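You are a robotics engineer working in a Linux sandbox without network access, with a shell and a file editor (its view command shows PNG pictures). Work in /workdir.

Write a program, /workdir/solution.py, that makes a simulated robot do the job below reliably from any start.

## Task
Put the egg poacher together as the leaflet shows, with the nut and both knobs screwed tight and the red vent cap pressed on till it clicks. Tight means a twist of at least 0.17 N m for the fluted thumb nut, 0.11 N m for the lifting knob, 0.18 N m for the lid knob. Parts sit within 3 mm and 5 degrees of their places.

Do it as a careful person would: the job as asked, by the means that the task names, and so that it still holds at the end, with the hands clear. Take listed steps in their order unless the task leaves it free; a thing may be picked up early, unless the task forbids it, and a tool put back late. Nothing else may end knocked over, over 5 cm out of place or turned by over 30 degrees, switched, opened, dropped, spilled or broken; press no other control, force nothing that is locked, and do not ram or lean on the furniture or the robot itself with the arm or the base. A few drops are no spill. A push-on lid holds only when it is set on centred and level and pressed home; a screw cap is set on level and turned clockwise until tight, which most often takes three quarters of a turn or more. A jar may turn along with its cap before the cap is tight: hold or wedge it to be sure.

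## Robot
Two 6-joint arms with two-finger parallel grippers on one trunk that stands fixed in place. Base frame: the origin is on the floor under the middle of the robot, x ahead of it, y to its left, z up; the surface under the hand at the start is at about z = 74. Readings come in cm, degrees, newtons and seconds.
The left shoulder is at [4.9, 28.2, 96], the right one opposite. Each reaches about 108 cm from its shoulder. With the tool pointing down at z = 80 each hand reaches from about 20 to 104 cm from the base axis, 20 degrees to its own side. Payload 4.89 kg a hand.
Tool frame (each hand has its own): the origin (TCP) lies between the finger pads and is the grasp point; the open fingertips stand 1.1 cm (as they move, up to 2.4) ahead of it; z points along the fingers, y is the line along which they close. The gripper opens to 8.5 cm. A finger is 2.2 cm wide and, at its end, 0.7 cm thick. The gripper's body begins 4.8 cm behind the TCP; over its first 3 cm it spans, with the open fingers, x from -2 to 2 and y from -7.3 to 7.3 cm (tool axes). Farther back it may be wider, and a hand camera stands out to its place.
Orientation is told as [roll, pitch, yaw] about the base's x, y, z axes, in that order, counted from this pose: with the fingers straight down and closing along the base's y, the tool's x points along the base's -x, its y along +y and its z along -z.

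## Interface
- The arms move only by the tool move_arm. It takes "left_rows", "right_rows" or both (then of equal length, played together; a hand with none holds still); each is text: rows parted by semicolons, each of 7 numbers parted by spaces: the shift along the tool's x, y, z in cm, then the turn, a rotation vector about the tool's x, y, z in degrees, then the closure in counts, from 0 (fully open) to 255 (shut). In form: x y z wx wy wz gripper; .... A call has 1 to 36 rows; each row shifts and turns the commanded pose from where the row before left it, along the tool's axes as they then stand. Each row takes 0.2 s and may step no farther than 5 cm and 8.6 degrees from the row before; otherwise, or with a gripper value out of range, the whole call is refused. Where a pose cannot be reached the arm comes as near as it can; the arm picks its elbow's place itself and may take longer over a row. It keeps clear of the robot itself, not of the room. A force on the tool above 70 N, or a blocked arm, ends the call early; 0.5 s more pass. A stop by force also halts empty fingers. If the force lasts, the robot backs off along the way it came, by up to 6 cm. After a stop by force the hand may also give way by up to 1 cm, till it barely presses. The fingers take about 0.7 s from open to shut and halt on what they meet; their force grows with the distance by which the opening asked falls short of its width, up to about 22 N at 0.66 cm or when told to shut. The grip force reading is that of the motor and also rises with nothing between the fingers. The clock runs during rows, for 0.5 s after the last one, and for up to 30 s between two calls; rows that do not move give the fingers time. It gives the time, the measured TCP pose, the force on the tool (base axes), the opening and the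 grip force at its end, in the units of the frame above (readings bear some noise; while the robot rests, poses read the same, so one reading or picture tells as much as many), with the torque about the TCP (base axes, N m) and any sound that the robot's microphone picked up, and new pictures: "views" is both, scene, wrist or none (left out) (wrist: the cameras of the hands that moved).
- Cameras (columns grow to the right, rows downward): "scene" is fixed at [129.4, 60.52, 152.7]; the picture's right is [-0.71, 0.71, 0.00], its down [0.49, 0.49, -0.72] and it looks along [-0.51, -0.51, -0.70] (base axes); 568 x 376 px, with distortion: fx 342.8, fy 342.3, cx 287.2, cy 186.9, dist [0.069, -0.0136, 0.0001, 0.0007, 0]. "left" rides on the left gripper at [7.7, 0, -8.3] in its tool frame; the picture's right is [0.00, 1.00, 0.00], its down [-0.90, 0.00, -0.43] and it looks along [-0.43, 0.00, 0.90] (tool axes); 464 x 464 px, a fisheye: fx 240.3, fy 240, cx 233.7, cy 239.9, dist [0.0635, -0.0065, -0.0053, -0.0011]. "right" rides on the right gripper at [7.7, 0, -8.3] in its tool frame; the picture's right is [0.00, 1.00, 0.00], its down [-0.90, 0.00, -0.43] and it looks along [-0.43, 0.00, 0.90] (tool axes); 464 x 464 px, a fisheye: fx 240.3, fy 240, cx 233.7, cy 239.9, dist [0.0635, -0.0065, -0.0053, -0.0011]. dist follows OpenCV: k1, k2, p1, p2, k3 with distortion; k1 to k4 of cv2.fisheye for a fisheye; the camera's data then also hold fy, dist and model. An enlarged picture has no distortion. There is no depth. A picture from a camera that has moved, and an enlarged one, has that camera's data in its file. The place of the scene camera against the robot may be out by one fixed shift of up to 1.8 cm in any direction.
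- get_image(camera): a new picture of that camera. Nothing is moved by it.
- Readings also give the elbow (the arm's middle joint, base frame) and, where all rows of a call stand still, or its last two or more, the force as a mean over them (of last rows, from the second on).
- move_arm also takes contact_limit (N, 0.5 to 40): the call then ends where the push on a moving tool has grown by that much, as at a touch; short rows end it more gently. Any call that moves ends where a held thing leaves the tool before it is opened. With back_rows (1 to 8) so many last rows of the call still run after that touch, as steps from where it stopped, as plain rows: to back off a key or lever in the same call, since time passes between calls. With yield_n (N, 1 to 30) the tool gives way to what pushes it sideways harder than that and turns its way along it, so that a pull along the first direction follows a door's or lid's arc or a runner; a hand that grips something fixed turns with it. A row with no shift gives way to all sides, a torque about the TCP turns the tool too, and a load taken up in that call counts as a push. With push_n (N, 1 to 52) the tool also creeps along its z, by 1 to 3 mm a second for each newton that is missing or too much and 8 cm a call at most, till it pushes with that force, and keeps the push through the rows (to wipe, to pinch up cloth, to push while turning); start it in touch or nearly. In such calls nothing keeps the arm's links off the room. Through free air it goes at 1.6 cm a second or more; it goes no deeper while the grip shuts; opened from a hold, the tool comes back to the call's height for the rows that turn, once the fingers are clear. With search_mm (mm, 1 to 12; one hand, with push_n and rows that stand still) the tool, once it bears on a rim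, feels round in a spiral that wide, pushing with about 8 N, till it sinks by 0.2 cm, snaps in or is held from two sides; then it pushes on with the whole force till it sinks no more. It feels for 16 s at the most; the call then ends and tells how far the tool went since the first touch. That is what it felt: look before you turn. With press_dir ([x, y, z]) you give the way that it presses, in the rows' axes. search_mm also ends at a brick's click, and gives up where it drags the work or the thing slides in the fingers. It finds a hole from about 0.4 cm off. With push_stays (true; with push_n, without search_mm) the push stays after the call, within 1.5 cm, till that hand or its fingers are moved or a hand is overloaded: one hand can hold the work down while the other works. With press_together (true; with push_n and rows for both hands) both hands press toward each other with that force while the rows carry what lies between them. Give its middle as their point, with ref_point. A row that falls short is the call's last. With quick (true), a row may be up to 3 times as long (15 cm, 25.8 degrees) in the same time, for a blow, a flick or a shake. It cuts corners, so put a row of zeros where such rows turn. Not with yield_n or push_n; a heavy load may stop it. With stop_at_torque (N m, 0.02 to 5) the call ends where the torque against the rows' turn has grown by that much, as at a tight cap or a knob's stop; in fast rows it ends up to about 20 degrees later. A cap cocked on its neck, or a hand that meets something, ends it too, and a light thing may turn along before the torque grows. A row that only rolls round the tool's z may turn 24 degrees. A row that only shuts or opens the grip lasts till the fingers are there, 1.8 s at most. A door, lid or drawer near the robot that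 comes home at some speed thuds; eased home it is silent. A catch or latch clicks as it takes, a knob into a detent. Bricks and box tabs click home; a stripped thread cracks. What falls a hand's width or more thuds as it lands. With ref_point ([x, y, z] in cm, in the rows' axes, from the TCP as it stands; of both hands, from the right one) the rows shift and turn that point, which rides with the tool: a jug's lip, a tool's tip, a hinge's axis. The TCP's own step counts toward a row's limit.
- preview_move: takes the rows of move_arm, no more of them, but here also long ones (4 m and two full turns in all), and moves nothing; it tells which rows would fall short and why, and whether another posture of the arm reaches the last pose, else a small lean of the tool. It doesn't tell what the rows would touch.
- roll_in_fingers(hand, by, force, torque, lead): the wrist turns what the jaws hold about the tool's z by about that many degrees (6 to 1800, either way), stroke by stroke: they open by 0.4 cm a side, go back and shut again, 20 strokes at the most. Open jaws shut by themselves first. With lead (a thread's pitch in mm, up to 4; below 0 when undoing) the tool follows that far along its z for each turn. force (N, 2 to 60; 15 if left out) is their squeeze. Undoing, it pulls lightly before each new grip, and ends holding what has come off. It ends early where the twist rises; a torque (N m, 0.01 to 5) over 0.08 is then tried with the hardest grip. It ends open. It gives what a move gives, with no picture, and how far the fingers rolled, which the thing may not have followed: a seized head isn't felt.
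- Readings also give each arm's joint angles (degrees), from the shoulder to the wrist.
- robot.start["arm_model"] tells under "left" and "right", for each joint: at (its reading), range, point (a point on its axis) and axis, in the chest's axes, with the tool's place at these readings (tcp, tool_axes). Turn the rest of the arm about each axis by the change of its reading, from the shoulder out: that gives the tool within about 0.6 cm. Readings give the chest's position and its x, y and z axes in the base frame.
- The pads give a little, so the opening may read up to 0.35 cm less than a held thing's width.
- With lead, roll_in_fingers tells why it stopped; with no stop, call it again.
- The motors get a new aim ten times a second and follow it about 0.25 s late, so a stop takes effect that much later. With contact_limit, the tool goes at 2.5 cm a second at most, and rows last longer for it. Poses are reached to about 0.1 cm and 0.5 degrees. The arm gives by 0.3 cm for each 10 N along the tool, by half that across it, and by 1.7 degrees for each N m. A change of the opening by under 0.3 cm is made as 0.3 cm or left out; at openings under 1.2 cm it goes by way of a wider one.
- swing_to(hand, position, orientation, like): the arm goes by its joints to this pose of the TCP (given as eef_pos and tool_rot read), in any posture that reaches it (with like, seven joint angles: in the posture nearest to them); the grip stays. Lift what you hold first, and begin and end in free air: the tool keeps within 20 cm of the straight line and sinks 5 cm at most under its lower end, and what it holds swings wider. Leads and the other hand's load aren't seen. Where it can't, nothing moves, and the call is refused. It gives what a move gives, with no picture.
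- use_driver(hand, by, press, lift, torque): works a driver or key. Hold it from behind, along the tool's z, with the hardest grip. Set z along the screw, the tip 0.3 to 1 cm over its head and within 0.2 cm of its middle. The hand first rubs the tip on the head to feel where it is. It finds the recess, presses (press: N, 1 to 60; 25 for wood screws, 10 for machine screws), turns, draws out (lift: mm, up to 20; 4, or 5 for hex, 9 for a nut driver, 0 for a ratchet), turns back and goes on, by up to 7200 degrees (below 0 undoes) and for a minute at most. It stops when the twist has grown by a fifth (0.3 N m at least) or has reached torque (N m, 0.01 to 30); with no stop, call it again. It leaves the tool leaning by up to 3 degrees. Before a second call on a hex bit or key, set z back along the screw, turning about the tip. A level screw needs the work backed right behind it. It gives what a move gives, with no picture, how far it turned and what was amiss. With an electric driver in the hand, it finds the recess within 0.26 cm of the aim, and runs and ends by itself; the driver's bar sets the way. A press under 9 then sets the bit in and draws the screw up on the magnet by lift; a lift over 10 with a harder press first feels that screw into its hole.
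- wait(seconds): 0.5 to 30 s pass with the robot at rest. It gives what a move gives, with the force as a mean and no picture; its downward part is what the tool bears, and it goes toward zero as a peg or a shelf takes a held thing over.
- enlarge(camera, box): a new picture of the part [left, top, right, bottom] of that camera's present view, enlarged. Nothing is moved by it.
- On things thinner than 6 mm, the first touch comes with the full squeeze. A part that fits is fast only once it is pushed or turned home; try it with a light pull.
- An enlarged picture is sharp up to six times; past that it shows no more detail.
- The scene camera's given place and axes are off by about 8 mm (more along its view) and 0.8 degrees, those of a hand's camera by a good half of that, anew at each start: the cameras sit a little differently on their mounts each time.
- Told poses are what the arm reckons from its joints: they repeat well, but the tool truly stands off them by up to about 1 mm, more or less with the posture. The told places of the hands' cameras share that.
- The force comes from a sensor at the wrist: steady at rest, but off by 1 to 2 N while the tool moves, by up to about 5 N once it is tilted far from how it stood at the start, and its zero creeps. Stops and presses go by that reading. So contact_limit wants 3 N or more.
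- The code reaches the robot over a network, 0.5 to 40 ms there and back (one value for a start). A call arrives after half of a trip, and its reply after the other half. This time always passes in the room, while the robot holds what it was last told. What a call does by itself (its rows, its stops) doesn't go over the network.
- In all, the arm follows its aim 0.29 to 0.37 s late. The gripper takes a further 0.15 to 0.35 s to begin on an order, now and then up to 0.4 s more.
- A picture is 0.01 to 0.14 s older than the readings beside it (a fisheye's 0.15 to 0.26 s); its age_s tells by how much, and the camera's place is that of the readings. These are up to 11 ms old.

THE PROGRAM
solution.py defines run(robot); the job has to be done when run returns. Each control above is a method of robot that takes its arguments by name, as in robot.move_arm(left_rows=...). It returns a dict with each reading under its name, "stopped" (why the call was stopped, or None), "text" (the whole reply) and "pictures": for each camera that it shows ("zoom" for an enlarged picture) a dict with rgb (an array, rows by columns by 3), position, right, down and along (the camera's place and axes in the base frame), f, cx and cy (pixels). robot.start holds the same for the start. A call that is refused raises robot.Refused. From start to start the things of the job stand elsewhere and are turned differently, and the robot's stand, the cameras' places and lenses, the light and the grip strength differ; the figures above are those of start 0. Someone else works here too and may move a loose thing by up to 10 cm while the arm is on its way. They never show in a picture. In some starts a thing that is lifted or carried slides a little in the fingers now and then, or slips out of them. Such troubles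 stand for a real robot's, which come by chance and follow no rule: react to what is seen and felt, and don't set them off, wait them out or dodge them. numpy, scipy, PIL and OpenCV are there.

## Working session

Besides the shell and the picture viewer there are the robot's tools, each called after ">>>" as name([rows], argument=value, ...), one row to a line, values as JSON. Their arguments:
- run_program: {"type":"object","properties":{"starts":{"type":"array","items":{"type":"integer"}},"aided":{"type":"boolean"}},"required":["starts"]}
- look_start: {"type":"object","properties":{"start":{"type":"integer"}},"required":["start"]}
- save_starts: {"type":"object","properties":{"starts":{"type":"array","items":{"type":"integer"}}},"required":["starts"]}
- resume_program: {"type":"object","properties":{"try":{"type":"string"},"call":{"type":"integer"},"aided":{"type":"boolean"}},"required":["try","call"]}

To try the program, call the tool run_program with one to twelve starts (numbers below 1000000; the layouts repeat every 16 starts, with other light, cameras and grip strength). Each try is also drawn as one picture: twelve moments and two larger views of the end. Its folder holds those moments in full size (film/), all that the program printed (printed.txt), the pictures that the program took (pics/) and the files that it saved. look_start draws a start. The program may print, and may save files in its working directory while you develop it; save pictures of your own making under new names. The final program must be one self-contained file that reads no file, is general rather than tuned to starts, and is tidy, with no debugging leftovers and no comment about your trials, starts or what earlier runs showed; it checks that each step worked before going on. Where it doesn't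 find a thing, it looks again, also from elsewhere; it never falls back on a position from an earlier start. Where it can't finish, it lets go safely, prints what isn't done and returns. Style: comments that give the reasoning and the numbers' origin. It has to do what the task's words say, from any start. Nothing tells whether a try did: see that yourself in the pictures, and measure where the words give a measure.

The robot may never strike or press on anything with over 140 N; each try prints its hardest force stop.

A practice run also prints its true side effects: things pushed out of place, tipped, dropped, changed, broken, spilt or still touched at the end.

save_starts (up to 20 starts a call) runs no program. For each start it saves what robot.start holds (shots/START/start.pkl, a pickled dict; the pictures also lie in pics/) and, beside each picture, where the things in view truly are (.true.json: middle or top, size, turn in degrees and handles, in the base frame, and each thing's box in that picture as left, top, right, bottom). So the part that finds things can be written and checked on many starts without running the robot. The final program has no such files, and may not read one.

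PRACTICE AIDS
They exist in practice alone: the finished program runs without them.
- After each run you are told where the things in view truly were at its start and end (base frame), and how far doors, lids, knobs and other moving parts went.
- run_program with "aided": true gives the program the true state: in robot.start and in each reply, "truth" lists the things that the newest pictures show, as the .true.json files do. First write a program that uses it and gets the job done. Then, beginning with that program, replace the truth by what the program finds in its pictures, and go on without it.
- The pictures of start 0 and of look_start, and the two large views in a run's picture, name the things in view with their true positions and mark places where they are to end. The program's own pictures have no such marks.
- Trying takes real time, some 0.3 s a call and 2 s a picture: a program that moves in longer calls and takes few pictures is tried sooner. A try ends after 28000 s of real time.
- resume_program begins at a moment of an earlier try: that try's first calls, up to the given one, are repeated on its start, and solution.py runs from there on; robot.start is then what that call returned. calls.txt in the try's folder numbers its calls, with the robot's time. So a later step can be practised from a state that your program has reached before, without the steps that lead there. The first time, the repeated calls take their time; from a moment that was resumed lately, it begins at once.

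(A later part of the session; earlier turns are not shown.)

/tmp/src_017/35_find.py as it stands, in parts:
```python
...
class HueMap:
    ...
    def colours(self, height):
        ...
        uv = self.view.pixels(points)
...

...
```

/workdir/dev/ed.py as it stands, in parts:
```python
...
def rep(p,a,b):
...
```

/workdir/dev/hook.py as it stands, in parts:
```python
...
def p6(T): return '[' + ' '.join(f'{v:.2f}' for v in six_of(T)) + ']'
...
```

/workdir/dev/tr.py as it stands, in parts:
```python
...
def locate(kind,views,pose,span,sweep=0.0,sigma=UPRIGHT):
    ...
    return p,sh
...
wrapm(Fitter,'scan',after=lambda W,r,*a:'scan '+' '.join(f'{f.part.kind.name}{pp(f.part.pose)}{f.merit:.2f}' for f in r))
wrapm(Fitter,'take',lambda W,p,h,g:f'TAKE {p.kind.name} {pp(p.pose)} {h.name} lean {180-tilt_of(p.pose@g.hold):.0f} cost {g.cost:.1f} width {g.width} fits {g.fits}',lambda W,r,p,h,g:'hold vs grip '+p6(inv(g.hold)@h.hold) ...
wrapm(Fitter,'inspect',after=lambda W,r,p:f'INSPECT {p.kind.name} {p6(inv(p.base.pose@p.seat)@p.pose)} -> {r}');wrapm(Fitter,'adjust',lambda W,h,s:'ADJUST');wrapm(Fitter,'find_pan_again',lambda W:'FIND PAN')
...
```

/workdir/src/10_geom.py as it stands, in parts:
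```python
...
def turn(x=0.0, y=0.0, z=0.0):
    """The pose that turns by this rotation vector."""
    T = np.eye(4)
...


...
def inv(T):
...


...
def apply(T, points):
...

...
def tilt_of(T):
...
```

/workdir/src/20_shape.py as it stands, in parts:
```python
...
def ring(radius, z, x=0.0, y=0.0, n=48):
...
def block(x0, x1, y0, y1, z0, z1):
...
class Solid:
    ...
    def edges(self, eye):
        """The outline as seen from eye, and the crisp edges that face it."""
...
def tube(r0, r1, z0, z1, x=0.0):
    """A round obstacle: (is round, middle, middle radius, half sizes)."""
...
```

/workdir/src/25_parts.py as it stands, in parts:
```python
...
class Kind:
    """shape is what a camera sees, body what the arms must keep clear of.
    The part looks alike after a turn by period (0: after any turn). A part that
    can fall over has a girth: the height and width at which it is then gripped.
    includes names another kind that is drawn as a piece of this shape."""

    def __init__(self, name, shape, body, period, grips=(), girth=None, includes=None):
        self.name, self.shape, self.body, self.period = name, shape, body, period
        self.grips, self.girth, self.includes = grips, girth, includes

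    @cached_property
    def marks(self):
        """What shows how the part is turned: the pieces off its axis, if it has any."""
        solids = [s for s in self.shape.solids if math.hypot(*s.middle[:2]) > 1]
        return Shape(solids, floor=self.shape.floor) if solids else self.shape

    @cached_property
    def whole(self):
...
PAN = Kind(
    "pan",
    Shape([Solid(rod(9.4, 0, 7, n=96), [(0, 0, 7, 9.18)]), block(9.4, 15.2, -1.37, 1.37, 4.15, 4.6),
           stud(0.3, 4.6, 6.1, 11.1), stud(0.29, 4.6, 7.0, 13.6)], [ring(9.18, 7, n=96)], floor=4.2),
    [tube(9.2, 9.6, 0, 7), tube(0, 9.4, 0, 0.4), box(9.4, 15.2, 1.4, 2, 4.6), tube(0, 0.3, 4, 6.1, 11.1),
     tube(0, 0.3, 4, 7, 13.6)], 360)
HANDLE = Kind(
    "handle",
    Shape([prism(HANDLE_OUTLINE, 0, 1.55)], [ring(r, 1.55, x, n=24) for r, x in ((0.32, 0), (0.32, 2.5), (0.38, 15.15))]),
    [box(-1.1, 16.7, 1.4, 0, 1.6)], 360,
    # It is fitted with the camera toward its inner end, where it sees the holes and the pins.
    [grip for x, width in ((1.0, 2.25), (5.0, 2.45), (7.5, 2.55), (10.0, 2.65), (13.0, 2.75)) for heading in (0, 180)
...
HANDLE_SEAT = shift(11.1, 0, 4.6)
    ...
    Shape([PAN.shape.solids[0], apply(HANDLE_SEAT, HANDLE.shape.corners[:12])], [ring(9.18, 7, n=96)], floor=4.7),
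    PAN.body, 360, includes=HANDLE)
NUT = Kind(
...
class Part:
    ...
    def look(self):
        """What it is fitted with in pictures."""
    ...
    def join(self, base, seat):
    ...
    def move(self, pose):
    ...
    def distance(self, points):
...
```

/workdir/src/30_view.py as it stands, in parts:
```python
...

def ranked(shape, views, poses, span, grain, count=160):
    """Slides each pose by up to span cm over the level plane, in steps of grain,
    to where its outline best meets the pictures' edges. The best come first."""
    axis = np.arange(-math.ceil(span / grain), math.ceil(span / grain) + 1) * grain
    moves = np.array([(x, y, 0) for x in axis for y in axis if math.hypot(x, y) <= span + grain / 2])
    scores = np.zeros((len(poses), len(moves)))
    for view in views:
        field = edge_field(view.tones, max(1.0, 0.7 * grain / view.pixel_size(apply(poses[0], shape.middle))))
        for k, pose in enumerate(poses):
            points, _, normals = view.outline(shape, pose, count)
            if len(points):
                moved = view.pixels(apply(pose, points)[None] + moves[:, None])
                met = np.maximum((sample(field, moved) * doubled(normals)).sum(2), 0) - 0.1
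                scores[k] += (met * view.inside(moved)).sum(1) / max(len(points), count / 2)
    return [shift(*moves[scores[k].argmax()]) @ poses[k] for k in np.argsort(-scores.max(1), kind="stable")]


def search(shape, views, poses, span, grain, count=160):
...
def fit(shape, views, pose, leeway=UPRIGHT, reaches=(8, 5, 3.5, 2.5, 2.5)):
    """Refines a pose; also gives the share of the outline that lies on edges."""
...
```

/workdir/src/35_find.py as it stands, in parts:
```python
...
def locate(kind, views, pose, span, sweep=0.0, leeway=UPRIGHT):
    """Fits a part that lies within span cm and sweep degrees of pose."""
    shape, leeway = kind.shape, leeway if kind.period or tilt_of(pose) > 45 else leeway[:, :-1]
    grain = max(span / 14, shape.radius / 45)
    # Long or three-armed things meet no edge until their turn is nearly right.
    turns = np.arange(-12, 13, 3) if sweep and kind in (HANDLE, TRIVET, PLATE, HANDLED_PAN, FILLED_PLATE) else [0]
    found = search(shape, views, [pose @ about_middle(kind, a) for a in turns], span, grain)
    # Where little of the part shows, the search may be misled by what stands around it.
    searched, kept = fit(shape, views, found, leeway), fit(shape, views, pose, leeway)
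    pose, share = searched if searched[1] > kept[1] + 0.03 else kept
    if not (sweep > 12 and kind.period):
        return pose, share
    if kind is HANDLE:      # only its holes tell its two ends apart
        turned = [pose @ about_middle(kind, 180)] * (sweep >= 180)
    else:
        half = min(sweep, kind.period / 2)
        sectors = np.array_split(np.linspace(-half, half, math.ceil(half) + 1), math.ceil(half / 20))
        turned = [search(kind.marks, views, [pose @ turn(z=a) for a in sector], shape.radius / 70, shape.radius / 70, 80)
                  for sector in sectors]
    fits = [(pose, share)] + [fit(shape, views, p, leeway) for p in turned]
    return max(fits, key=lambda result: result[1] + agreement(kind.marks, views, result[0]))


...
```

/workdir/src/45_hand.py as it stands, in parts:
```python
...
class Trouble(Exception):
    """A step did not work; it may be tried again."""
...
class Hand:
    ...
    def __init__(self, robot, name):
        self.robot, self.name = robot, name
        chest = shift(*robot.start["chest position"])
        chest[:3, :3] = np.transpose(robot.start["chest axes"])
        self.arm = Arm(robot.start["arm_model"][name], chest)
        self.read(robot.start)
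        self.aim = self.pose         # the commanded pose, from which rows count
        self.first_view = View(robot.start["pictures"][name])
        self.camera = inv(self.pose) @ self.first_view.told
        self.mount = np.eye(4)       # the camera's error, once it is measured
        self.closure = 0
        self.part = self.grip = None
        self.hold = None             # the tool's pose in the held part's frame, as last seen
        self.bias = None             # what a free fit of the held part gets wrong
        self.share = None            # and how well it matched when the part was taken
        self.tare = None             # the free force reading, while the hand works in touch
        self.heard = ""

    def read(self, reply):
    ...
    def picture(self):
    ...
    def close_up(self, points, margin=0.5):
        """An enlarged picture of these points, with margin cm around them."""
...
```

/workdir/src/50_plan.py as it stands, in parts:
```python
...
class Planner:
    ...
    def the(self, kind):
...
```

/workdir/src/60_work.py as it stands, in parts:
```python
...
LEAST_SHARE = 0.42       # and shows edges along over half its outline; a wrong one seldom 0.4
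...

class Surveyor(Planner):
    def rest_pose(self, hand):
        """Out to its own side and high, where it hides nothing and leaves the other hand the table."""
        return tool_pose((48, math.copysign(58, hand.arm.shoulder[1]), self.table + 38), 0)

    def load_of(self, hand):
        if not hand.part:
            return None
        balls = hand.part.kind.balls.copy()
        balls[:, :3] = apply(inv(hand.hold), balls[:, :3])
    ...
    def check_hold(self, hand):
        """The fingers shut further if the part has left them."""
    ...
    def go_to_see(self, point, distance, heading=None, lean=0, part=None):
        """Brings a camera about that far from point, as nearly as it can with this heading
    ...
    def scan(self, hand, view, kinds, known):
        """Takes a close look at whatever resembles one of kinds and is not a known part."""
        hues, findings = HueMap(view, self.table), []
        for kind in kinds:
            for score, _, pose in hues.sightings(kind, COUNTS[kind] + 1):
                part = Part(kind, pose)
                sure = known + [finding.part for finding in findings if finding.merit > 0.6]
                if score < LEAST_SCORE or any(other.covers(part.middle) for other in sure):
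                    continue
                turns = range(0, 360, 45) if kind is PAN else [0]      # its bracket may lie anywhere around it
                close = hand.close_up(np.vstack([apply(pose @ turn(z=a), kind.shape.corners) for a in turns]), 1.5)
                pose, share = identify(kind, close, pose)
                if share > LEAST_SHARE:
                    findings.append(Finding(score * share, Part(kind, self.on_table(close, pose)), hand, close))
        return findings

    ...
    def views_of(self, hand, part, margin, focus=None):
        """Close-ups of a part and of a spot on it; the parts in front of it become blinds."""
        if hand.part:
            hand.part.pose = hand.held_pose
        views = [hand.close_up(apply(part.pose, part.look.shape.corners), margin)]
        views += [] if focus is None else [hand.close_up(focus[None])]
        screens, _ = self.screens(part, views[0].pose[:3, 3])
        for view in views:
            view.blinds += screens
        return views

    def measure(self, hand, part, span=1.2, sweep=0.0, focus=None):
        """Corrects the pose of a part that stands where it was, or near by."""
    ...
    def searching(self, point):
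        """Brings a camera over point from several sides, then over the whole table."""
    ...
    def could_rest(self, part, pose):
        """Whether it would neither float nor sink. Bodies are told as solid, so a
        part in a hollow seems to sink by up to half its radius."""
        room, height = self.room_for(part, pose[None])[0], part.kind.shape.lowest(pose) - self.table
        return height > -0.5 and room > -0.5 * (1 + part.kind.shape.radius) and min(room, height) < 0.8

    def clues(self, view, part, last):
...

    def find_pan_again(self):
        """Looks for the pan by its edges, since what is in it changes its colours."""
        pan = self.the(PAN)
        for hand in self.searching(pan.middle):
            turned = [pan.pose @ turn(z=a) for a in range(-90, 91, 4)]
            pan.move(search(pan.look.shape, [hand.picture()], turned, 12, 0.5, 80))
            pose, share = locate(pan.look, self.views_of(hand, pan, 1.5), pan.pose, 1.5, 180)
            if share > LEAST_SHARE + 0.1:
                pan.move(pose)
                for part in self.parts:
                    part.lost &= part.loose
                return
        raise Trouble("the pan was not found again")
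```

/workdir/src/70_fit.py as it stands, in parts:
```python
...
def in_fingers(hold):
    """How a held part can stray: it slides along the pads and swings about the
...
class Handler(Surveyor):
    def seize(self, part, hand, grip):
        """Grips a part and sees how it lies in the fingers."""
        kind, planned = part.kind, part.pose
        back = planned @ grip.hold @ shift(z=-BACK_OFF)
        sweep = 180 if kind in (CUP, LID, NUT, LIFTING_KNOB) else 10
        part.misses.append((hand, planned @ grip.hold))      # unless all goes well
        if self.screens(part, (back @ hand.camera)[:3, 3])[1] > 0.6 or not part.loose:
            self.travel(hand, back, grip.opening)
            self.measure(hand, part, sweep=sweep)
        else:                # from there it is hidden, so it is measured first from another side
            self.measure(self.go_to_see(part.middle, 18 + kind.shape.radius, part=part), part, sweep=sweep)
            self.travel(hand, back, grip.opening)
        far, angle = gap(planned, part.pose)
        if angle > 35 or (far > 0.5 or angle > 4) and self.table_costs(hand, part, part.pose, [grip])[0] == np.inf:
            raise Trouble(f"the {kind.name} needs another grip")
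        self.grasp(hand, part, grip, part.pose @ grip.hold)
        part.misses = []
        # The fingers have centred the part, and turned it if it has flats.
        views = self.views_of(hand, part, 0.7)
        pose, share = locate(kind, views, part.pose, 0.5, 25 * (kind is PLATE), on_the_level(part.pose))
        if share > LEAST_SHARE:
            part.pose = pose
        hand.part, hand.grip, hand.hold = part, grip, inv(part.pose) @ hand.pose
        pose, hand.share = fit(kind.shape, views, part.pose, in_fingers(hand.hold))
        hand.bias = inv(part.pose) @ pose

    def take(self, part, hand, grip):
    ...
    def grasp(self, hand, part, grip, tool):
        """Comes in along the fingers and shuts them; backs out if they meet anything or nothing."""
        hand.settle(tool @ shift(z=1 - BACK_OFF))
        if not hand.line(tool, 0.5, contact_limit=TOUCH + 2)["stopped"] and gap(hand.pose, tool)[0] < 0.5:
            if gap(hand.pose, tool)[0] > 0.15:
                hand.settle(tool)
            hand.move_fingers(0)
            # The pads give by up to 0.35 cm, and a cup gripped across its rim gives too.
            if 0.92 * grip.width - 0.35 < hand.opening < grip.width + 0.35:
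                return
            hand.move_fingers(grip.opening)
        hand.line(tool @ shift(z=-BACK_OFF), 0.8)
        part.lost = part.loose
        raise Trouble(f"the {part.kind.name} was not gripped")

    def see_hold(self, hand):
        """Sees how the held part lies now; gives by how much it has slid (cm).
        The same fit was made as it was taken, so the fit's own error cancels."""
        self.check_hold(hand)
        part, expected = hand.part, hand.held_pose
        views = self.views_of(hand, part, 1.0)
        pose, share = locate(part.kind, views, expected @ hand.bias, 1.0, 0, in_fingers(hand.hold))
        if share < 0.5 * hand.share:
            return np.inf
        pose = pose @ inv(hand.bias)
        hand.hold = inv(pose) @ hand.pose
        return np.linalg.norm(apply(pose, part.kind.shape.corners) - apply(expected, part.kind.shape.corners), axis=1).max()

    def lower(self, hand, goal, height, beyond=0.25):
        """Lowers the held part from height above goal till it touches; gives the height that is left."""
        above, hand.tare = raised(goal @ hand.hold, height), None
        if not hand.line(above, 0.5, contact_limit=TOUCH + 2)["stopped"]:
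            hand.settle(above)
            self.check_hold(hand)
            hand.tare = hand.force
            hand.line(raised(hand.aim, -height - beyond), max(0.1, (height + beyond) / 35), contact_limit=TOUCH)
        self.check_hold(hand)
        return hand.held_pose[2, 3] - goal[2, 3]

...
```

```bash
cd /workdir; cat > dev/stat.py <<'EOF'
import re,glob,sys,collections
pats=sys.argv[1:] or ['025','026']
low=collections.defaultdict(list);ratio=collections.defaultdict(list);insp=collections.defaultdict(list);adj=collections.Counter()
for f in sorted(g for p in pats for g in glob.glob(f'/workdir/runs/{p}*/log.txt')):
    ins=False
    for l in open(f):
        if l.startswith('see seize'): s0=float(l.split()[-1])
        if l.startswith('see insert'): ins=True
        if l.startswith('LOWERED') and ins:
            m=re.match(r'LOWERED (.*) left (\S+)',l);low[m[1]].append(float(m[2]));ins=False
        if l.startswith('see see_hold'):
            m=re.match(r'see see_hold (.*?) \(',l);ratio[m[1]].append(float(l.split()[-1])/s0)
        if l.startswith('INSPECT'):
            m=re.match(r'INSPECT (.*?) \[(.*?)\]',l);k=m[1];v=list(map(float,m[2].split()));insp[k].append((v[0]**2+v[1]**2)**.5)
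        if l.startswith('ADJUST'): adj[k]+=1
for k,v in low.items(): print('LOW',k,' '.join(f'{x:.2f}' for x in v))
for k,v in ratio.items(): print('RATIO',k,len(v),' '.join(f'{x:.2f}' for x in sorted(v)[:14]))
for k,v in insp.items(): print('INSP',k,len(v),'adj',adj[k],' '.join(f'{x:.2f}' for x in sorted(v)[::-1][:14]))
EOF
python3 dev/stat.py
```

```text
Traceback (most recent call last):
  File "/workdir/dev/stat.py", line 12, in <module>
    m=re.match(r'see see_hold (.*?) \(',l);ratio[m[1]].append(float(l.split()[-1])/s0)
                                                              ~~~~~~~~~~~~~~~~~~~~^~~
ZeroDivisionError: float division by zero
```

```bash
cd /workdir; sed -i 's|/s0)|/max(s0,.01))|' dev/stat.py; mv dev/stat.py dev/stats.py; python3 dev/stats.py; grep -h "see seize.*share 0.[0-3]" runs/02[56]*/log.txt | cut -c1-120 | head -30
```

```text
LOW handle -0.00 2.38 -0.02 0.10 0.05 -0.02 0.32 0.06 0.01 -0.03 -0.01 -0.02 2.32 2.25 2.60 2.66 2.64 0.25 2.37 0.02 0.00 0.02 0.02 2.27 2.38 2.44 0.10
LOW nut 0.81 0.74 0.56 0.63 0.68 0.76 0.65 0.56 0.61 0.62 0.52 0.62 0.57 0.57 0.58
LOW trivet 0.15 0.13 0.14 0.08 0.16 0.15 3.33 1.73 1.78 1.85 2.24 0.83 2.02 0.01 0.15 0.13 0.13 0.14 0.12 0.13 0.18
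LOW plate 0.06 0.08 0.08 0.05 0.07 0.05 0.03 0.08 0.02 0.03 -0.00 0.04 0.07
LOW lifting knob 0.67 0.73 0.76 0.74 0.75 0.85 0.70 0.77 0.79 0.73 0.75 0.71 0.73
LOW cup 0.08 0.03 0.08 0.06 0.07 0.08 0.06 0.10 0.05 0.03 0.12 0.06 0.07 0.04 0.04 0.10 0.03 0.06 0.11 0.10 0.10 0.02 0.05 0.07 0.12 0.04 0.06 0.08 0.09 0.07 0.08 0.09 0.08 0.04 0.08 0.09 0.07 0.05 0.02 0.05 0.04 0.07 0.06 0.07 0.03 0.10 0.04 0.10 0.11 0.08 0.07 0.06
LOW lid 0.00 -0.01 0.65 0.70 0.11 -0.04 0.07 0.06 0.32 0.01 0.49 -0.04 0.17 0.01 -0.04 0.59 0.05
LOW finger guard 0.07 0.05 0.05 0.05 0.07 0.07 0.09 0.05 0.07 0.07 0.06 0.07
LOW lid knob 0.56 0.56 0.57 0.59 0.66 0.54 0.61 0.59 0.60 0.60 0.59 0.57
LOW vent cap 0.09 0.14 0.12 0.05 0.09 0.05 0.13 0.09 0.79 0.66 0.75 0.12 0.09 0.10 0.10
RATIO handle 72 0.53 0.75 0.77 0.79 0.80 0.81 0.81 0.82 0.82 0.83 0.83 0.85 0.85 0.85
RATIO nut 20 0.89 0.91 0.93 0.93 0.95 0.97 0.99 0.99 0.99 1.00 1.00 1.04 1.06 1.08
RATIO trivet 48 0.22 0.27 0.30 0.33 0.35 0.35 0.39 0.46 0.51 0.51 0.52 0.53 0.53 0.54
RATIO plate 26 0.86 0.86 0.88 0.89 0.89 0.90 0.91 0.92 0.92 0.92 0.92 0.93 0.94 0.94
RATIO lifting knob 17 0.68 0.81 0.82 0.84 0.85 0.85 0.86 0.86 0.87 0.88 0.88 0.89 0.89 0.92
RATIO cup 117 0.00 0.04 0.10 0.18 0.73 0.85 0.88 0.91 0.91 0.92 0.94 0.94 0.95 0.95
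RATIO lid 34 0.59 0.64 0.66 0.74 0.74 0.75 0.76 0.81 0.81 0.85 0.87 0.88 0.89 0.91
RATIO finger guard 12 0.91 0.91 0.93 0.94 0.94 0.95 0.97 0.97 0.98 1.00 1.04 1.17
RATIO lid knob 14 1.02 1.06 1.08 1.12 1.17 1.18 1.24 1.30 1.34 1.40 1.44 1.55 1.56 1.62
RATIO vent cap 19 0.96 1.00 1.00 1.00 1.00 1.00 1.00 1.00 1.00 1.00 1.00 1.00 1.00 1.02
INSP handle 14 adj 0 0.37 0.35 0.27 0.24 0.19 0.18 0.16 0.16 0.15 0.14 0.14 0.14 0.10 0.03
INSP nut 14 adj 0 0.19 0.16 0.14 0.13 0.13 0.13 0.13 0.10 0.07 0.06 0.05 0.04 0.04 0.04
INSP trivet 22 adj 9 0.46 0.37 0.26 0.23 0.22 0.21 0.19 0.17 0.17 0.14 0.13 0.13 0.11 0.11
INSP plate 13 adj 0 0.12 0.08 0.07 0.06 0.06 0.05 0.05 0.04 0.04 0.04 0.04 0.02 0.01
INSP lifting knob 43 adj 15 0.11 0.11 0.11 0.11 0.11 0.11 0.11 0.10 0.10 0.10 0.10 0.10 0.10 0.10
INSP cup 52 adj 0 0.17 0.15 0.13 0.13 0.12 0.11 0.11 0.09 0.09 0.09 0.09 0.09 0.08 0.08
INSP lid 12 adj 0 0.18 0.14 0.14 0.13 0.13 0.12 0.11 0.11 0.11 0.11 0.09 0.06
INSP finger guard 12 adj 0 0.12 0.08 0.08 0.07 0.07 0.06 0.05 0.05 0.04 0.03 0.02 0.01
INSP lid knob 20 adj 8 0.13 0.13 0.09 0.09 0.07 0.05 0.05 0.05 0.04 0.04 0.04 0.04 0.03 0.03
INSP vent cap 24 adj 0 0.13 0.12 0.12 0.10 0.09 0.09 0.08 0.07 0.07 0.07 0.07 0.07 0.06 0.05
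see seize cup (71.38 24.26 73.87 y-64.5 t0.0) moved [-0.06 0.11 0.00 0.00 0.00 143.80] share 0.00
see seize vent cap (97.03 9.98 73.98 y11.0 t0.0) moved [0.00 0.00 0.00 0.00 0.00 0.00] share 0.00
see seize vent cap (97.03 9.97 73.98 y5.0 t0.0) moved [0.00 0.00 0.00 0.00 0.00 0.00] share 0.00
see seize vent cap (97.05 9.99 73.98 y1.1 t0.0) moved [0.00 0.00 0.00 0.00 0.00 0.00] share 0.00
see seize vent cap (97.04 10.01 73.98 y-51.7 t0.0) moved [0.00 0.00 0.00 0.00 0.00 0.00] share 0.00
see seize vent cap (97.03 10.01 73.98 y-0.3 t0.0) moved [0.00 0.00 0.00 0.00 0.00 0.00] share 0.00
see seize vent cap (97.01 9.98 73.98 y30.2 t0.0) moved [0.00 0.00 0.00 0.00 0.00 0.00] share 0.00
see seize vent cap (97.05 9.87 73.98 y13.1 t8.3) moved [0.00 0.00 0.00 0.00 0.00 0.00] share 0.00
see seize vent cap (97.04 10.00 73.98 y-1.5 t0.0) moved [0.00 0.00 0.00 0.00 0.00 0.00] share 0.00
see seize vent cap (97.03 9.98 73.98 y14.1 t0.0) moved [0.00 0.00 0.00 0.00 0.00 0.00] share 0.00
see seize vent cap (97.04 10.03 73.98 y-1.9 t0.0) moved [0.00 0.00 0.00 0.00 0.00 0.00] share 0.00
see seize vent cap (97.03 9.99 73.98 y26.7 t0.0) moved [0.00 0.00 0.00 0.00 0.00 0.00] share 0.00
see seize vent cap (97.05 10.02 73.98 y7.0 t0.0) moved [0.00 0.00 0.00 0.00 0.00 0.00] share 0.00
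see seize vent cap (97.04 10.01 73.98 y-38.7 t0.0) moved [0.00 0.00 0.00 0.00 0.00 0.00] share 0.00
see seize vent cap (97.05 10.01 73.98 y15.4 t0.0) moved [0.00 0.00 0.00 0.00 0.00 0.00] share 0.00
see seize trivet (56.47 47.56 74.02 y24.9 t0.0) moved [0.11 -0.08 0.00 0.00 0.00 -0.26] share 0.02
see seize plate (55.06 -43.26 74.03 y37.1 t0.0) moved [0.06 -0.45 0.00 0.00 0.00 5.12] share 0.11
see seize cup (62.24 41.82 73.97 y-4.4 t0.0) moved [0.09 -0.08 0.00 0.00 0.00 91.33] share 0.07
see seize cup (65.01 37.29 73.99 y146.3 t0.0) moved [0.48 0.07 0.00 0.00 0.00 69.54] share 0.08
see seize trivet (58.00 51.74 73.98 y98.9 t0.0) moved [-1.18 -0.86 0.00 0.00 0.00 7.24] share 0.05
see seize vent cap (96.77 10.14 73.98 y-21.0 t0.0) moved [0.00 0.00 0.00 0.00 0.00 0.00] share 0.00
see seize vent cap (82.83 21.75 73.97 y-0.0 t0.0) moved [0.00 0.00 0.00 0.00 0.00 0.00] share 0.00
```

```bash
cd /workdir; for f in runs/02[56]*/log.txt; do grep -B2 -A0 "^LOWERED \(trivet left [1-3]\|trivet left 0.8\|handle left 2\|lid left 0.[3-9]\|vent cap left 0.[5-9]\)" $f | cut -c1-420 | sed "s|^|${f:5:11} |" | sed 's/stopped in row/SR/; s/the force on the tool changed by as much as//' ; done | head -90
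```

```text
025_start41   #165 t331.9 move_arm2  l p[83.9 26.11 84.13] r[-0.3 0.5 89.4] F[-0.4 0.1 -0.9] T[-0.05 -0.06 0.03] op2.43 
025_start41   #166 t334.1 move_arm31 {'contact_limit': 4.0} l p[83.92 26.09 83.68] r[-0.3 0.5 89.4] F[-0.5 0.0 1.5] T[-0.05 -0.08 0.02] op2.43 SR 8 (left hand):  was asked; the commanded pose now lies on the row's line, as far along as the tool got
025_start41 LOWERED handle left 2.38 push 2.4 (8s)
025_start48   #501 t955.5 move_arm2  r p[79.71 -2.58 87.49] r[0.1 12.2 79.1] F[-0.1 0.5 -3.0] T[-0.08 0.0 0.0] op2.56 
025_start48   #502 t958.1 move_arm16 {'contact_limit': 4.0} r p[79.72 -2.59 86.86] r[0.2 12.2 79.1] F[1.2 -0.6 -2.0] T[-0.01 0.08 -0.01] op2.56 SR 10 (right hand):  was asked; the commanded pose now lies on the row's line, as far along as the tool got
025_start48 LOWERED lid left 0.65 push 1.0 (8s)
025_start48 --
025_start48   #511 t971.5 move_arm2  r p[79.68 -2.57 87.5] r[0.2 12.4 79.2] F[-0.3 0.9 -3.3] T[-0.16 -0.01 0.02] op2.56 
025_start48   #512 t974.0 move_arm16 {'contact_limit': 4.0} r p[79.69 -2.6 86.87] r[0.2 12.4 79.2] F[0.7 -0.8 -2.6] T[0.03 -0.01 0.01] op2.56 SR 10 (right hand):  was asked; the commanded pose now lies on the row's line, as far along as the tool got
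025_start48 LOWERED lid left 0.70 push 0.7 (8s)
026_start37   #363 t749.6 move_arm2  l p[77.56 9.82 84.96] r[0.0 -0.2 -45.9] F[0.0 0.3 -2.1] T[-0.03 0.01 0.0] op1.76 
026_start37   #364 t754.3 move_arm36 {'contact_limit': 4.0} l p[77.66 9.76 81.17] r[0.4 -0.5 -46.3] F[0.5 0.4 -2.5] T[-0.02 -0.08 0.0] op1.76 SR 21 (left hand):  was asked; the commanded pose now lies on the row's line, as far along as the tool got
026_start37 LOWERED trivet left 3.33 push -0.4 (8s)
026_start37 --
026_start37   #434 t908.0 move_arm2  l p[77.43 9.81 85.03] r[0.1 0.0 -15.7] F[-0.2 1.1 -1.7] T[-0.14 -0.03 -0.01] op1.8 
026_start37   #435 t914.1 move_arm35 {'contact_limit': 4.0} l p[77.57 9.79 79.71] r[0.1 -0.6 -15.6] F[1.3 0.3 -1.8] T[-0.11 -0.04 0.02] op1.8 SR 28 (left hand):  was asked; the commanded pose now lies on the row's line, as far along as the tool got
026_start37 LOWERED trivet left 1.73 push -0.1 (11s)
026_start37 --
026_start37   #442 t921.6 move_arm2  l p[77.44 9.46 85.07] r[0.0 0.3 -16.2] F[-0.4 0.4 -1.6] T[-0.05 -0.06 0.01] op1.76 
026_start37   #443 t927.7 move_arm35 {'contact_limit': 4.0} l p[77.47 9.48 79.7] r[-0.2 0.0 -16.2] F[1.1 1.1 -2.2] T[-0.13 -0.06 0.01] op1.76 SR 28 (left hand):  was asked; the commanded pose now lies on the row's line, as far along as the tool got
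026_start37 LOWERED trivet left 1.78 push -0.6 (9s)
026_start37 --
026_start37   #450 t935.1 move_arm2  l p[77.53 9.51 84.94] r[0.3 0.9 -15.7] F[-0.4 0.9 -2.3] T[-0.1 -0.06 0.03] op1.76 
026_start37   #451 t941.1 move_arm35 {'contact_limit': 4.0} l p[77.5 9.53 79.75] r[0.3 0.8 -15.7] F[1.7 0.9 -2.9] T[-0.12 0.03 0.0] op1.76 SR 27 (left hand):  was asked; the commanded pose now lies on the row's line, as far along as the tool got
026_start37 LOWERED trivet left 1.85 push -0.6 (8s)
026_start37 --
026_start37   #458 t948.5 move_arm2  l p[77.34 9.45 85.01] r[-0.2 1.0 -15.4] F[-0.3 0.9 -1.7] T[-0.1 -0.05 -0.02] op1.76 
026_start37   #459 t954.2 move_arm35 {'contact_limit': 4.0} l p[77.31 9.48 80.13] r[-0.2 1.0 -15.4] F[1.9 0.3 -2.5] T[-0.05 0.0 0.01] op1.76 SR 26 (left hand):  was asked; the commanded pose now lies on the row's line, as far along as the tool got
026_start37 LOWERED trivet left 2.24 push -0.8 (10s)
026_start37 --
026_start37   #466 t961.7 move_arm2  l p[77.45 9.44 84.92] r[0.0 1.5 -15.4] F[-0.6 0.9 -1.4] T[-0.1 -0.1 0.01] op1.76 
026_start37   #467 t968.6 move_arm35 {'contact_limit': 4.0} l p[77.51 9.5 78.66] r[0.3 1.7 -15.4] F[-1.1 3.6 -1.9] T[-0.01 0.1 -0.02] op1.8 SR 32 (left hand):  was asked; the commanded pose now lies on the row's line, as far along as the tool got
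026_start37 LOWERED trivet left 0.83 push -0.5 (11s)
026_start37 --
026_start37   #505 t1049.0 move_arm2  l p[77.25 9.8 85.14] r[-0.1 -0.2 -16.2] F[-0.6 0.4 -1.4] T[-0.04 -0.1 -0.01] op1.8 
026_start37   #506 t1054.8 move_arm35 {'contact_limit': 4.0} l p[77.35 9.78 80.03] r[-0.3 -0.2 -16.6] F[1.6 0.3 -1.1] T[-0.16 -0.04 0.01] op1.8 SR 27 (left hand):  was asked; the commanded pose now lies on the row's line, as far along as the tool got
026_start37 LOWERED trivet left 2.02 push 0.3 (9s)
026_start41   #554 t1097.1 move_arm2  r p[83.69 9.86 87.6] r[0.3 -11.9 29.5] F[-1.2 0.5 -3.6] T[-0.05 -0.16 -0.01] op2.56 
026_start41   #555 t1100.3 move_arm16 {'contact_limit': 4.0} r p[83.71 9.9 86.6] r[0.3 -11.9 29.5] F[-1.6 0.9 -4.4] T[-0.06 -0.28 -0.04] op2.56 SR 13 (right hand):  was asked; the commanded pose now lies on the row's line, as far along as the tool got
026_start41 LOWERED lid left 0.32 push -0.8 (8s)
026_start44   #87 t142.1 move_arm2  l p[74.07 11.12 84.08] r[-0.1 5.6 90.1] F[0.2 -0.3 -0.9] T[0.01 0.03 -0.02] op2.43 
026_start44   #88 t144.2 move_arm31 {'contact_limit': 4.0} l p[74.07 11.09 83.61] r[-0.1 5.5 90.1] F[0.3 -0.9 -0.8] T[0.07 0.09 -0.04] op2.43 SR 8 (left hand):  was asked; the commanded pose now lies on the row's line, as far along as the tool got
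026_start44 LOWERED handle left 2.32 push 0.1 (5s)
026_start44 --
026_start44   #97 t153.0 move_arm2  l p[74.03 11.17 84.02] r[0.1 4.6 90.1] F[0.4 -0.3 -1.1] T[0.01 0.05 -0.01] op2.43 
026_start44   #98 t155.4 move_arm31 {'contact_limit': 4.0} l p[74.04 11.18 83.45] r[0.0 5.1 90.5] F[0.2 -0.6 -0.8] T[-0.01 0.09 -0.03] op2.43 SR 9 (left hand):  was asked; the commanded pose now lies on the row's line, as far along as the tool got
026_start44 LOWERED handle left 2.25 push 0.3 (6s)
026_start44 --
026_start44   #107 t164.2 move_arm2  l p[74.2 11.28 83.97] r[-0.1 4.5 90.0] F[0.3 0.5 -1.3] T[-0.11 0.04 0.0] op2.43 
026_start44   #108 t165.8 move_arm31 {'contact_limit': 4.0} l p[74.21 11.28 83.74] r[-0.1 4.6 90.0] F[0.2 0.0 0.6] T[-0.06 0.05 0.0] op2.43 SR 5 (left hand):  was asked; the commanded pose now lies on the row's line, as far along as the tool got
026_start44 LOWERED handle left 2.60 push 1.9 (5s)
026_start44 --
026_start44   #117 t174.5 move_arm2  l p[74.0 11.24 83.93] r[0.0 4.3 90.5] F[0.5 0.0 -1.0] T[-0.02 0.07 -0.01] op2.43 
026_start44   #118 t176.1 move_arm31 {'contact_limit': 4.0} l p[74.02 11.25 83.77] r[0.0 4.5 90.4] F[0.1 -0.1 -0.5] T[-0.03 0.01 -0.01] op2.43 SR 5 (left hand):  was asked; the commanded pose now lies on the row's line, as far along as the tool got
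026_start44 LOWERED handle left 2.66 push 0.5 (5s)
026_start44 --
026_start44   #127 t184.7 move_arm2  l p[74.06 11.35 83.96] r[0.0 4.5 90.4] F[0.2 0.0 -1.2] T[-0.03 0.02 0.01] op2.43 
026_start44   #128 t186.4 move_arm31 {'contact_limit': 4.0} l p[74.05 11.35 83.75] r[0.0 4.6 90.5] F[0.2 0.3 0.4] T[-0.11 0.04 0.0] op2.43 SR 6 (left hand):  was asked; the commanded pose now lies on the row's line, as far along as the tool got
026_start44 LOWERED handle left 2.64 push 1.6 (5s)
026_start44 --
026_start44   #173 t284.4 move_arm2  l p[74.15 11.2 83.99] r[-0.2 -0.4 90.7] F[0.3 -0.2 -1.1] T[0.0 0.04 0.01] op2.43 
026_start44   #174 t286.5 move_arm31 {'contact_limit': 4.0} l p[74.11 11.18 83.57] r[-0.2 -0.4 90.7] F[0.2 -0.1 0.4] T[-0.05 0.16 -0.01] op2.43 SR 8 (left hand):  was asked; the commanded pose now lies on the row's line, as far along as the tool got
026_start44 LOWERED handle left 2.37 push 1.5 (6s)
026_start44 --
026_start44   #615 t1168.7 move_arm2  r p[73.78 -5.03 87.46] r[-0.1 -0.7 -60.9] F[0.0 -0.6 -3.1] T[0.07 -0.02 0.0] op2.56 
026_start44   #616 t1171.6 move_arm16 {'contact_limit': 4.0} r p[73.85 -4.99 86.62] r[0.1 -0.7 -61.0] F[2.4 2.3 -2.5] T[0.01 -0.07 0.0] op2.56 SR 12 (right hand):  was asked; the commanded pose now lies on the row's line, as far along as the tool got
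026_start44 LOWERED lid left 0.49 push 0.6 (7s)
026_start45   #529 t1032.6 move_arm2  r p[70.72 -4.48 87.58] r[0.5 0.1 -4.1] F[0.2 0.4 0.4] T[-0.09 0.04 0.02] op1.8 
026_start45   #530 t1035.0 move_arm18 {'contact_limit': 4.0} r p[70.75 -4.47 86.85] r[0.5 0.1 -4.1] F[0.1 0.2 0.6] T[-0.06 0.03 0.01] op1.8 SR 10 (right hand):  was asked; the commanded pose now lies on the row's line, as far along as the tool got
026_start45 LOWERED vent cap left 0.79 push 0.2 (6s)
026_start45 --
026_start45   #537 t1041.3 move_arm2  r p[70.66 -4.58 87.62] r[0.5 0.1 -3.6] F[-0.8 0.5 0.6] T[-0.09 -0.08 0.02] op1.8 
026_start45   #538 t1044.2 move_arm18 {'contact_limit': 4.0} r p[70.64 -4.55 86.74] r[0.5 0.1 -3.6] F[0.4 0.2 0.1] T[-0.04 0.07 0.01] op1.8 SR 12 (right hand):  was asked; the commanded pose now lies on the row's line, as far along as the tool got
026_start45 LOWERED vent cap left 0.66 push -0.5 (7s)
026_start45 --
026_start45   #545 t1050.5 move_arm2  r p[70.9 -4.56 87.55] r[0.5 0.0 -4.1] F[0.8 0.1 0.5] T[-0.03 0.12 0.02] op1.8 
026_start45   #546 t1053.4 move_arm18 {'contact_limit': 4.0} r p[70.89 -4.57 86.85] r[0.5 0.0 -4.1] F[0.5 0.8 0.9] T[-0.11 0.1 0.01] op1.8 SR 12 (right hand):  was asked; the commanded pose now lies on the row's line, as far along as the tool got
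026_start45 LOWERED vent cap left 0.75 push 0.4 (8s)
026_start49   #102 t159.3 move_arm2  l p[69.03 16.05 84.0] r[0.1 -0.1 90.1] F[0.1 0.8 0.0] T[-0.15 0.0 0.02] op2.43 
026_start49   #103 t161.4 move_arm31 {'contact_limit': 4.0} l p[69.06 16.07 83.46] r[0.1 0.0 90.0] F[-0.3 0.0 -0.6] T[-0.05 -0.03 0.01] op2.43 SR 8 (left hand):  was asked; the commanded pose now lies on the row's line, as far along as the tool got
026_start49 LOWERED handle left 2.27 push -0.6 (5s)
026_start49 --
026_start49   #112 t169.9 move_arm2  l p[69.08 16.0 84.02] r[0.0 -1.2 90.0] F[0.1 0.6 -0.3] T[-0.13 0.0 0.02] op2.43 
026_start49   #113 t171.9 move_arm31 {'contact_limit': 4.0} l p[69.06 15.99 83.56] r[0.1 -1.0 90.3] F[-0.3 0.3 -1.0] T[-0.07 -0.06 0.0] op2.43 SR 8 (left hand):  was asked; the commanded pose now lies on the row's line, as far along as the tool got
026_start49 LOWERED handle left 2.38 push -0.7 (5s)
026_start49 --
026_start49   #122 t180.3 move_arm2  l p[69.18 16.05 83.93] r[0.1 -1.0 90.3] F[0.0 0.7 -1.0] T[-0.14 -0.03 0.01] op2.43 
026_start49   #123 t182.2 move_arm31 {'contact_limit': 4.0} l p[69.08 16.05 83.58] r[0.2 -0.9 90.2] F[-1.0 0.1 0.2] T[-0.13 0.01 0.0] op2.43 SR 6 (left hand):  was asked; the commanded pose now lies on the row's line, as far along as the tool got
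026_start49 LOWERED handle left 2.44 push 1.2 (5s)
026_start49 --
```

```bash
cd /workdir; cp -r src src_bak_ctx9; cat dev/ed.py; python3 - <<'EOF'
exec(open('/workdir/dev/ed.py').read())
# --- patches
rep('25_parts','''    includes names another kind that is drawn as a piece of this shape."""

    def __init__(self, name, shape, body, period, grips=(), girth=None, includes=None):
        self.name, self.shape, self.body, self.period = name, shape, body, period
        self.grips, self.girth, self.includes = grips, girth, includes
''','''    includes names another kind that is drawn as a piece of this shape. patches
    are the pieces that each need a close-up, where one would show too little."""

    def __init__(self, name, shape, body, period, grips=(), girth=None, includes=None, patches=None):
        self.name, self.shape, self.body, self.period = name, shape, body, period
        self.grips, self.girth, self.includes = grips, girth, includes
        self.patches = patches or [shape.corners]
''')
rep('25_parts','''     tube(0, 0.3, 4, 7, 13.6)], 360)''','''     tube(0, 0.3, 4, 7, 13.6)], 360, patches=[ring(9.4, 7), block(9.4, 15.2, -1.4, 1.4, 4.6, 7)])''')
rep('25_parts','''    PAN.body, 360, includes=HANDLE)''','''    PAN.body, 360, includes=HANDLE, patches=[ring(9.4, 7), apply(HANDLE_SEAT, HANDLE.shape.corners)])''')
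rep('60_work','''        views = [hand.close_up(apply(part.pose, part.look.shape.corners), margin)]
''','''        views = [hand.close_up(apply(part.pose, patch), margin) for patch in part.look.patches]
''')
rep('35_find','''    pose, share = searched if searched[1] > kept[1] + 0.03 else kept
''','''    pose, share = searched if searched[1] > kept[1] + 0.03 else kept
    if grain > 0.15:         # so coarse a search may have laid one edge of a rim on the other
        finer = fit(shape, views, search(shape, views, [pose], 0.45, 0.05), leeway, (3, 2.5))
        pose, share = finer if finer[1] > share else (pose, share)
''')
rep('60_work','''            pose, share = locate(pan.look, self.views_of(hand, pan, 1.5), pan.pose, 1.5, 180)
            if share > LEAST_SHARE + 0.1:
                pan.move(pose)
''','''            pan.move(locate(pan.look, [hand.close_up(all_round(pan.look, pan.pose), 1.5)], pan.pose, 1.5, 180)[0])
            pose, share = locate(pan.look, self.views_of(hand, pan, 1.0), pan.pose, 1.0, 10)
            if share > LEAST_SHARE + 0.1:
                pan.move(pose)
''')
rep('60_work','''                turns = range(0, 360, 45) if kind is PAN else [0]      # its bracket may lie anywhere around it
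                close = hand.close_up(np.vstack([apply(pose @ turn(z=a), kind.shape.corners) for a in turns]), 1.5)
''','''                close = hand.close_up(all_round(kind, pose) if kind is PAN else apply(pose, kind.shape.corners), 1.5)
''')
rep('60_work','''class Surveyor(Planner):
''','''def all_round(kind, pose):
    """The corners of a pan whose bracket may lie anywhere around it."""
    return np.vstack([apply(pose @ turn(z=a), kind.shape.corners) for a in range(0, 360, 45)])


class Surveyor(Planner):
''')
EOF
```

```text
import os
os.chdir('/workdir')
def sub(p,a,b,new):
    s=open(p).read();i=s.index(a);j=s.index(b,i) if b else len(s)
    open(p,'w').write(s[:i]+new+s[j:])
def rep(p,a,b):
    s=open(p).read();assert s.count(a)==1,(p,a,s.count(a));open(p,'w').write(s.replace(a,b))Traceback (most recent call last):
  File "<stdin>", line 3, in <module>
  File "<string>", line 7, in rep
FileNotFoundError: [Errno 2] No such file or directory: '25_parts'
```

```bash
cd /workdir; cat > dev/ed.py <<'EOF'
import os
os.chdir('/workdir')
def _p(p): return p if os.path.exists(p) else f'/workdir/src/{p}.py'
def sub(p,a,b,new):
    p=_p(p);s=open(p).read();i=s.index(a);j=s.index(b,i) if b else len(s)
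    open(p,'w').write(s[:i]+new+s[j:])
def rep(p,a,b):
    p=_p(p);s=open(p).read();assert s.count(a)==1,(p,a,s.count(a));open(p,'w').write(s.replace(a,b))
EOF
python3 - <<'EOF'
exec(open('/workdir/dev/ed.py').read())
rep('25_parts','''    includes names another kind that is drawn as a piece of this shape."""

    def __init__(self, name, shape, body, period, grips=(), girth=None, includes=None):
        self.name, self.shape, self.body, self.period = name, shape, body, period
        self.grips, self.girth, self.includes = grips, girth, includes
''','''    includes names another kind that is drawn as a piece of this shape. patches
    are the pieces that each need a close-up, where one would show too little."""

    def __init__(self, name, shape, body, period, grips=(), girth=None, includes=None, patches=None):
        self.name, self.shape, self.body, self.period = name, shape, body, period
        self.grips, self.girth, self.includes = grips, girth, includes
        self.patches = patches or [shape.corners]
''')
rep('25_parts','''     tube(0, 0.3, 4, 7, 13.6)], 360)''','''     tube(0, 0.3, 4, 7, 13.6)], 360, patches=[ring(9.4, 7), block(9.4, 15.2, -1.4, 1.4, 4.6, 7)])''')
rep('25_parts','''    PAN.body, 360, includes=HANDLE)''','''    PAN.body, 360, includes=HANDLE, patches=[ring(9.4, 7), apply(HANDLE_SEAT, HANDLE.shape.corners)])''')
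rep('60_work','''        views = [hand.close_up(apply(part.pose, part.look.shape.corners), margin)]
''','''        views = [hand.close_up(apply(part.pose, patch), margin) for patch in part.look.patches]
''')
rep('35_find','''    pose, share = searched if searched[1] > kept[1] + 0.03 else kept
''','''    pose, share = searched if searched[1] > kept[1] + 0.03 else kept
    if grain > 0.15:         # so coarse a search may have laid one edge of a rim on the other
        finer = fit(shape, views, search(shape, views, [pose], 0.45, 0.05), leeway, (3, 2.5))
        pose, share = finer if finer[1] > share else (pose, share)
''')
sub('60_work','    def find_pan_again(self):',None,'''    def find_pan_again(self):
        """Looks for the pan by its edges, since what is in it changes its colours."""
        pan = self.the(PAN)
        last = pan.pose
        for hand in self.searching(pan.middle):
            pose = search(pan.look.shape, [hand.picture()], [last @ turn(z=a) for a in range(-90, 91, 4)], 12, 0.5, 80)
            pan.move(locate(pan.look, [hand.close_up(all_round(pan.look, pose), 1.5)], pose, 1.5, 180)[0])
            pose, share = locate(pan.look, self.views_of(hand, pan, 1.0), pan.pose, 1.0, 10)
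            if share > LEAST_SHARE + 0.1:
                pan.move(pose)
                for part in self.parts:
                    part.lost &= part.loose
                return
            pan.move(last)
        raise Trouble("the pan was not found again")

    def look_around(self, point):
        """Makes sure of the parts that may have been moved, by up to 10 cm, into the way of a hand at point."""
        for part in self.parts:
            if (part.loose or part.kind is PAN) and not part.lost and part.distance(point[None])[0] < 16:
                with suppress(Trouble):
                    self.measure(self.go_to_see(part.middle, 20 + part.kind.shape.radius, part=part), part, sweep=10)

''')
rep('60_work','''                turns = range(0, 360, 45) if kind is PAN else [0]      # its bracket may lie anywhere around it
                close = hand.close_up(np.vstack([apply(pose @ turn(z=a), kind.shape.corners) for a in turns]), 1.5)
''','''                close = hand.close_up(all_round(kind, pose) if kind is PAN else apply(pose, kind.shape.corners), 1.5)
''')
rep('60_work','''class Surveyor(Planner):
''','''def all_round(kind, pose):
    """The corners of a pan whose bracket may lie anywhere around it."""
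    return np.vstack([apply(pose @ turn(z=a), kind.shape.corners) for a in range(0, 360, 45)])


class Surveyor(Planner):
''')
rep('60_work','''        return height > -0.5 and room > -0.5 * (1 + part.kind.shape.radius) and min(room, height) < 0.8
''','''        stands = height < 0.8 and (part.kind.girth or tilt_of(pose) < 8)      # else it must lean on something
        return height > -0.5 and room > -0.5 * (1 + part.kind.shape.radius) and bool(stands or room < 0.8)
''')
# ranked with a plane
rep('30_view','''def ranked(shape, views, poses, span, grain, count=160):
    """Slides each pose by up to span cm over the level plane, in steps of grain,
    to where its outline best meets the pictures' edges. The best come first."""
    axis = np.arange(-math.ceil(span / grain), math.ceil(span / grain) + 1) * grain
    moves = np.array([(x, y, 0) for x in axis for y in axis if math.hypot(x, y) <= span + grain / 2])
''','''def ranked(shape, views, poses, span, grain, count=160, plane=np.eye(2, 3)):
    """Slides each pose by up to span cm over a plane, in steps of grain, to
    where its outline best meets the pictures' edges. The best come first."""
    axis = np.arange(-math.ceil(span / grain), math.ceil(span / grain) + 1) * grain
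    moves = np.array([(a, b) for a in axis for b in axis if math.hypot(a, b) <= span + grain / 2]) @ plane
''')
sub('70_fit','    def see_hold(self, hand):','    def lower(','''    def see_hold(self, hand):
        """Sees how the held part lies now; gives by how much it has slid since it was taken (cm).
        The same fit was made then, so the fit's own error cancels."""
        self.check_hold(hand)
        shape, (hold, bias, first_share) = hand.part.kind.shape, hand.taken
        expected, views = hand.pose @ inv(hold), self.views_of(hand, hand.part, 1.0)
        pose, share = fit(shape, views, expected, in_fingers(hold))
        if share < 0.85 * first_share:
            grain = max(0.1, shape.radius / 45)
            steps = math.degrees(1.3 * grain / shape.radius) * np.arange(-9, 10)
            turned = [hand.pose @ turn(y=swing, z=spin) @ inv(hold) for swing in steps[abs(steps) < 15] for spin in steps[abs(steps) < 5]]
            found = ranked(shape, views, turned, 1.0, grain, 80, hand.pose[:3, [0, 2]].T)[0]
            searched = fit(shape, views, found, in_fingers(hold))
            pose, share = searched if searched[1] > share + 0.05 else (pose, share)
        if share < 0.55 * first_share:
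            return np.inf
        hand.hold = bias @ inv(pose) @ hand.pose
        return np.linalg.norm(apply(hand.held_pose, shape.corners) - apply(expected, shape.corners), axis=1).max()

''')
rep('70_fit','''        pose, hand.share = fit(kind.shape, views, part.pose, in_fingers(hand.hold))
        hand.bias = inv(part.pose) @ pose
''','''        pose, share = fit(kind.shape, views, part.pose, in_fingers(hand.hold))
        hand.taken = hand.hold, inv(part.pose) @ pose, share
''')
rep('45_hand','''        self.bias = None             # what a free fit of the held part gets wrong
        self.share = None            # and how well it matched when the part was taken
''','''        self.taken = None            # that pose as it was taken, what a free fit then got wrong, and its share
''')
rep('70_fit','''        part.lost = part.loose
        raise Trouble(f"the {part.kind.name} was not gripped")
''','''        part.lost = part.loose
        if part.loose:
            self.look_around(tool[:3, 3])
        raise Trouble(f"the {part.kind.name} was not gripped")
''')
rep('dev/tr.py',"' bias '+p6(h.bias))","' bias '+p6(h.taken[1])+f' share {h.taken[2]:.2f}')")
EOF
grep -n "hand.bias\|hand.share\|\.bias" src/* dev/tr.py
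```

```text
(no output)
```

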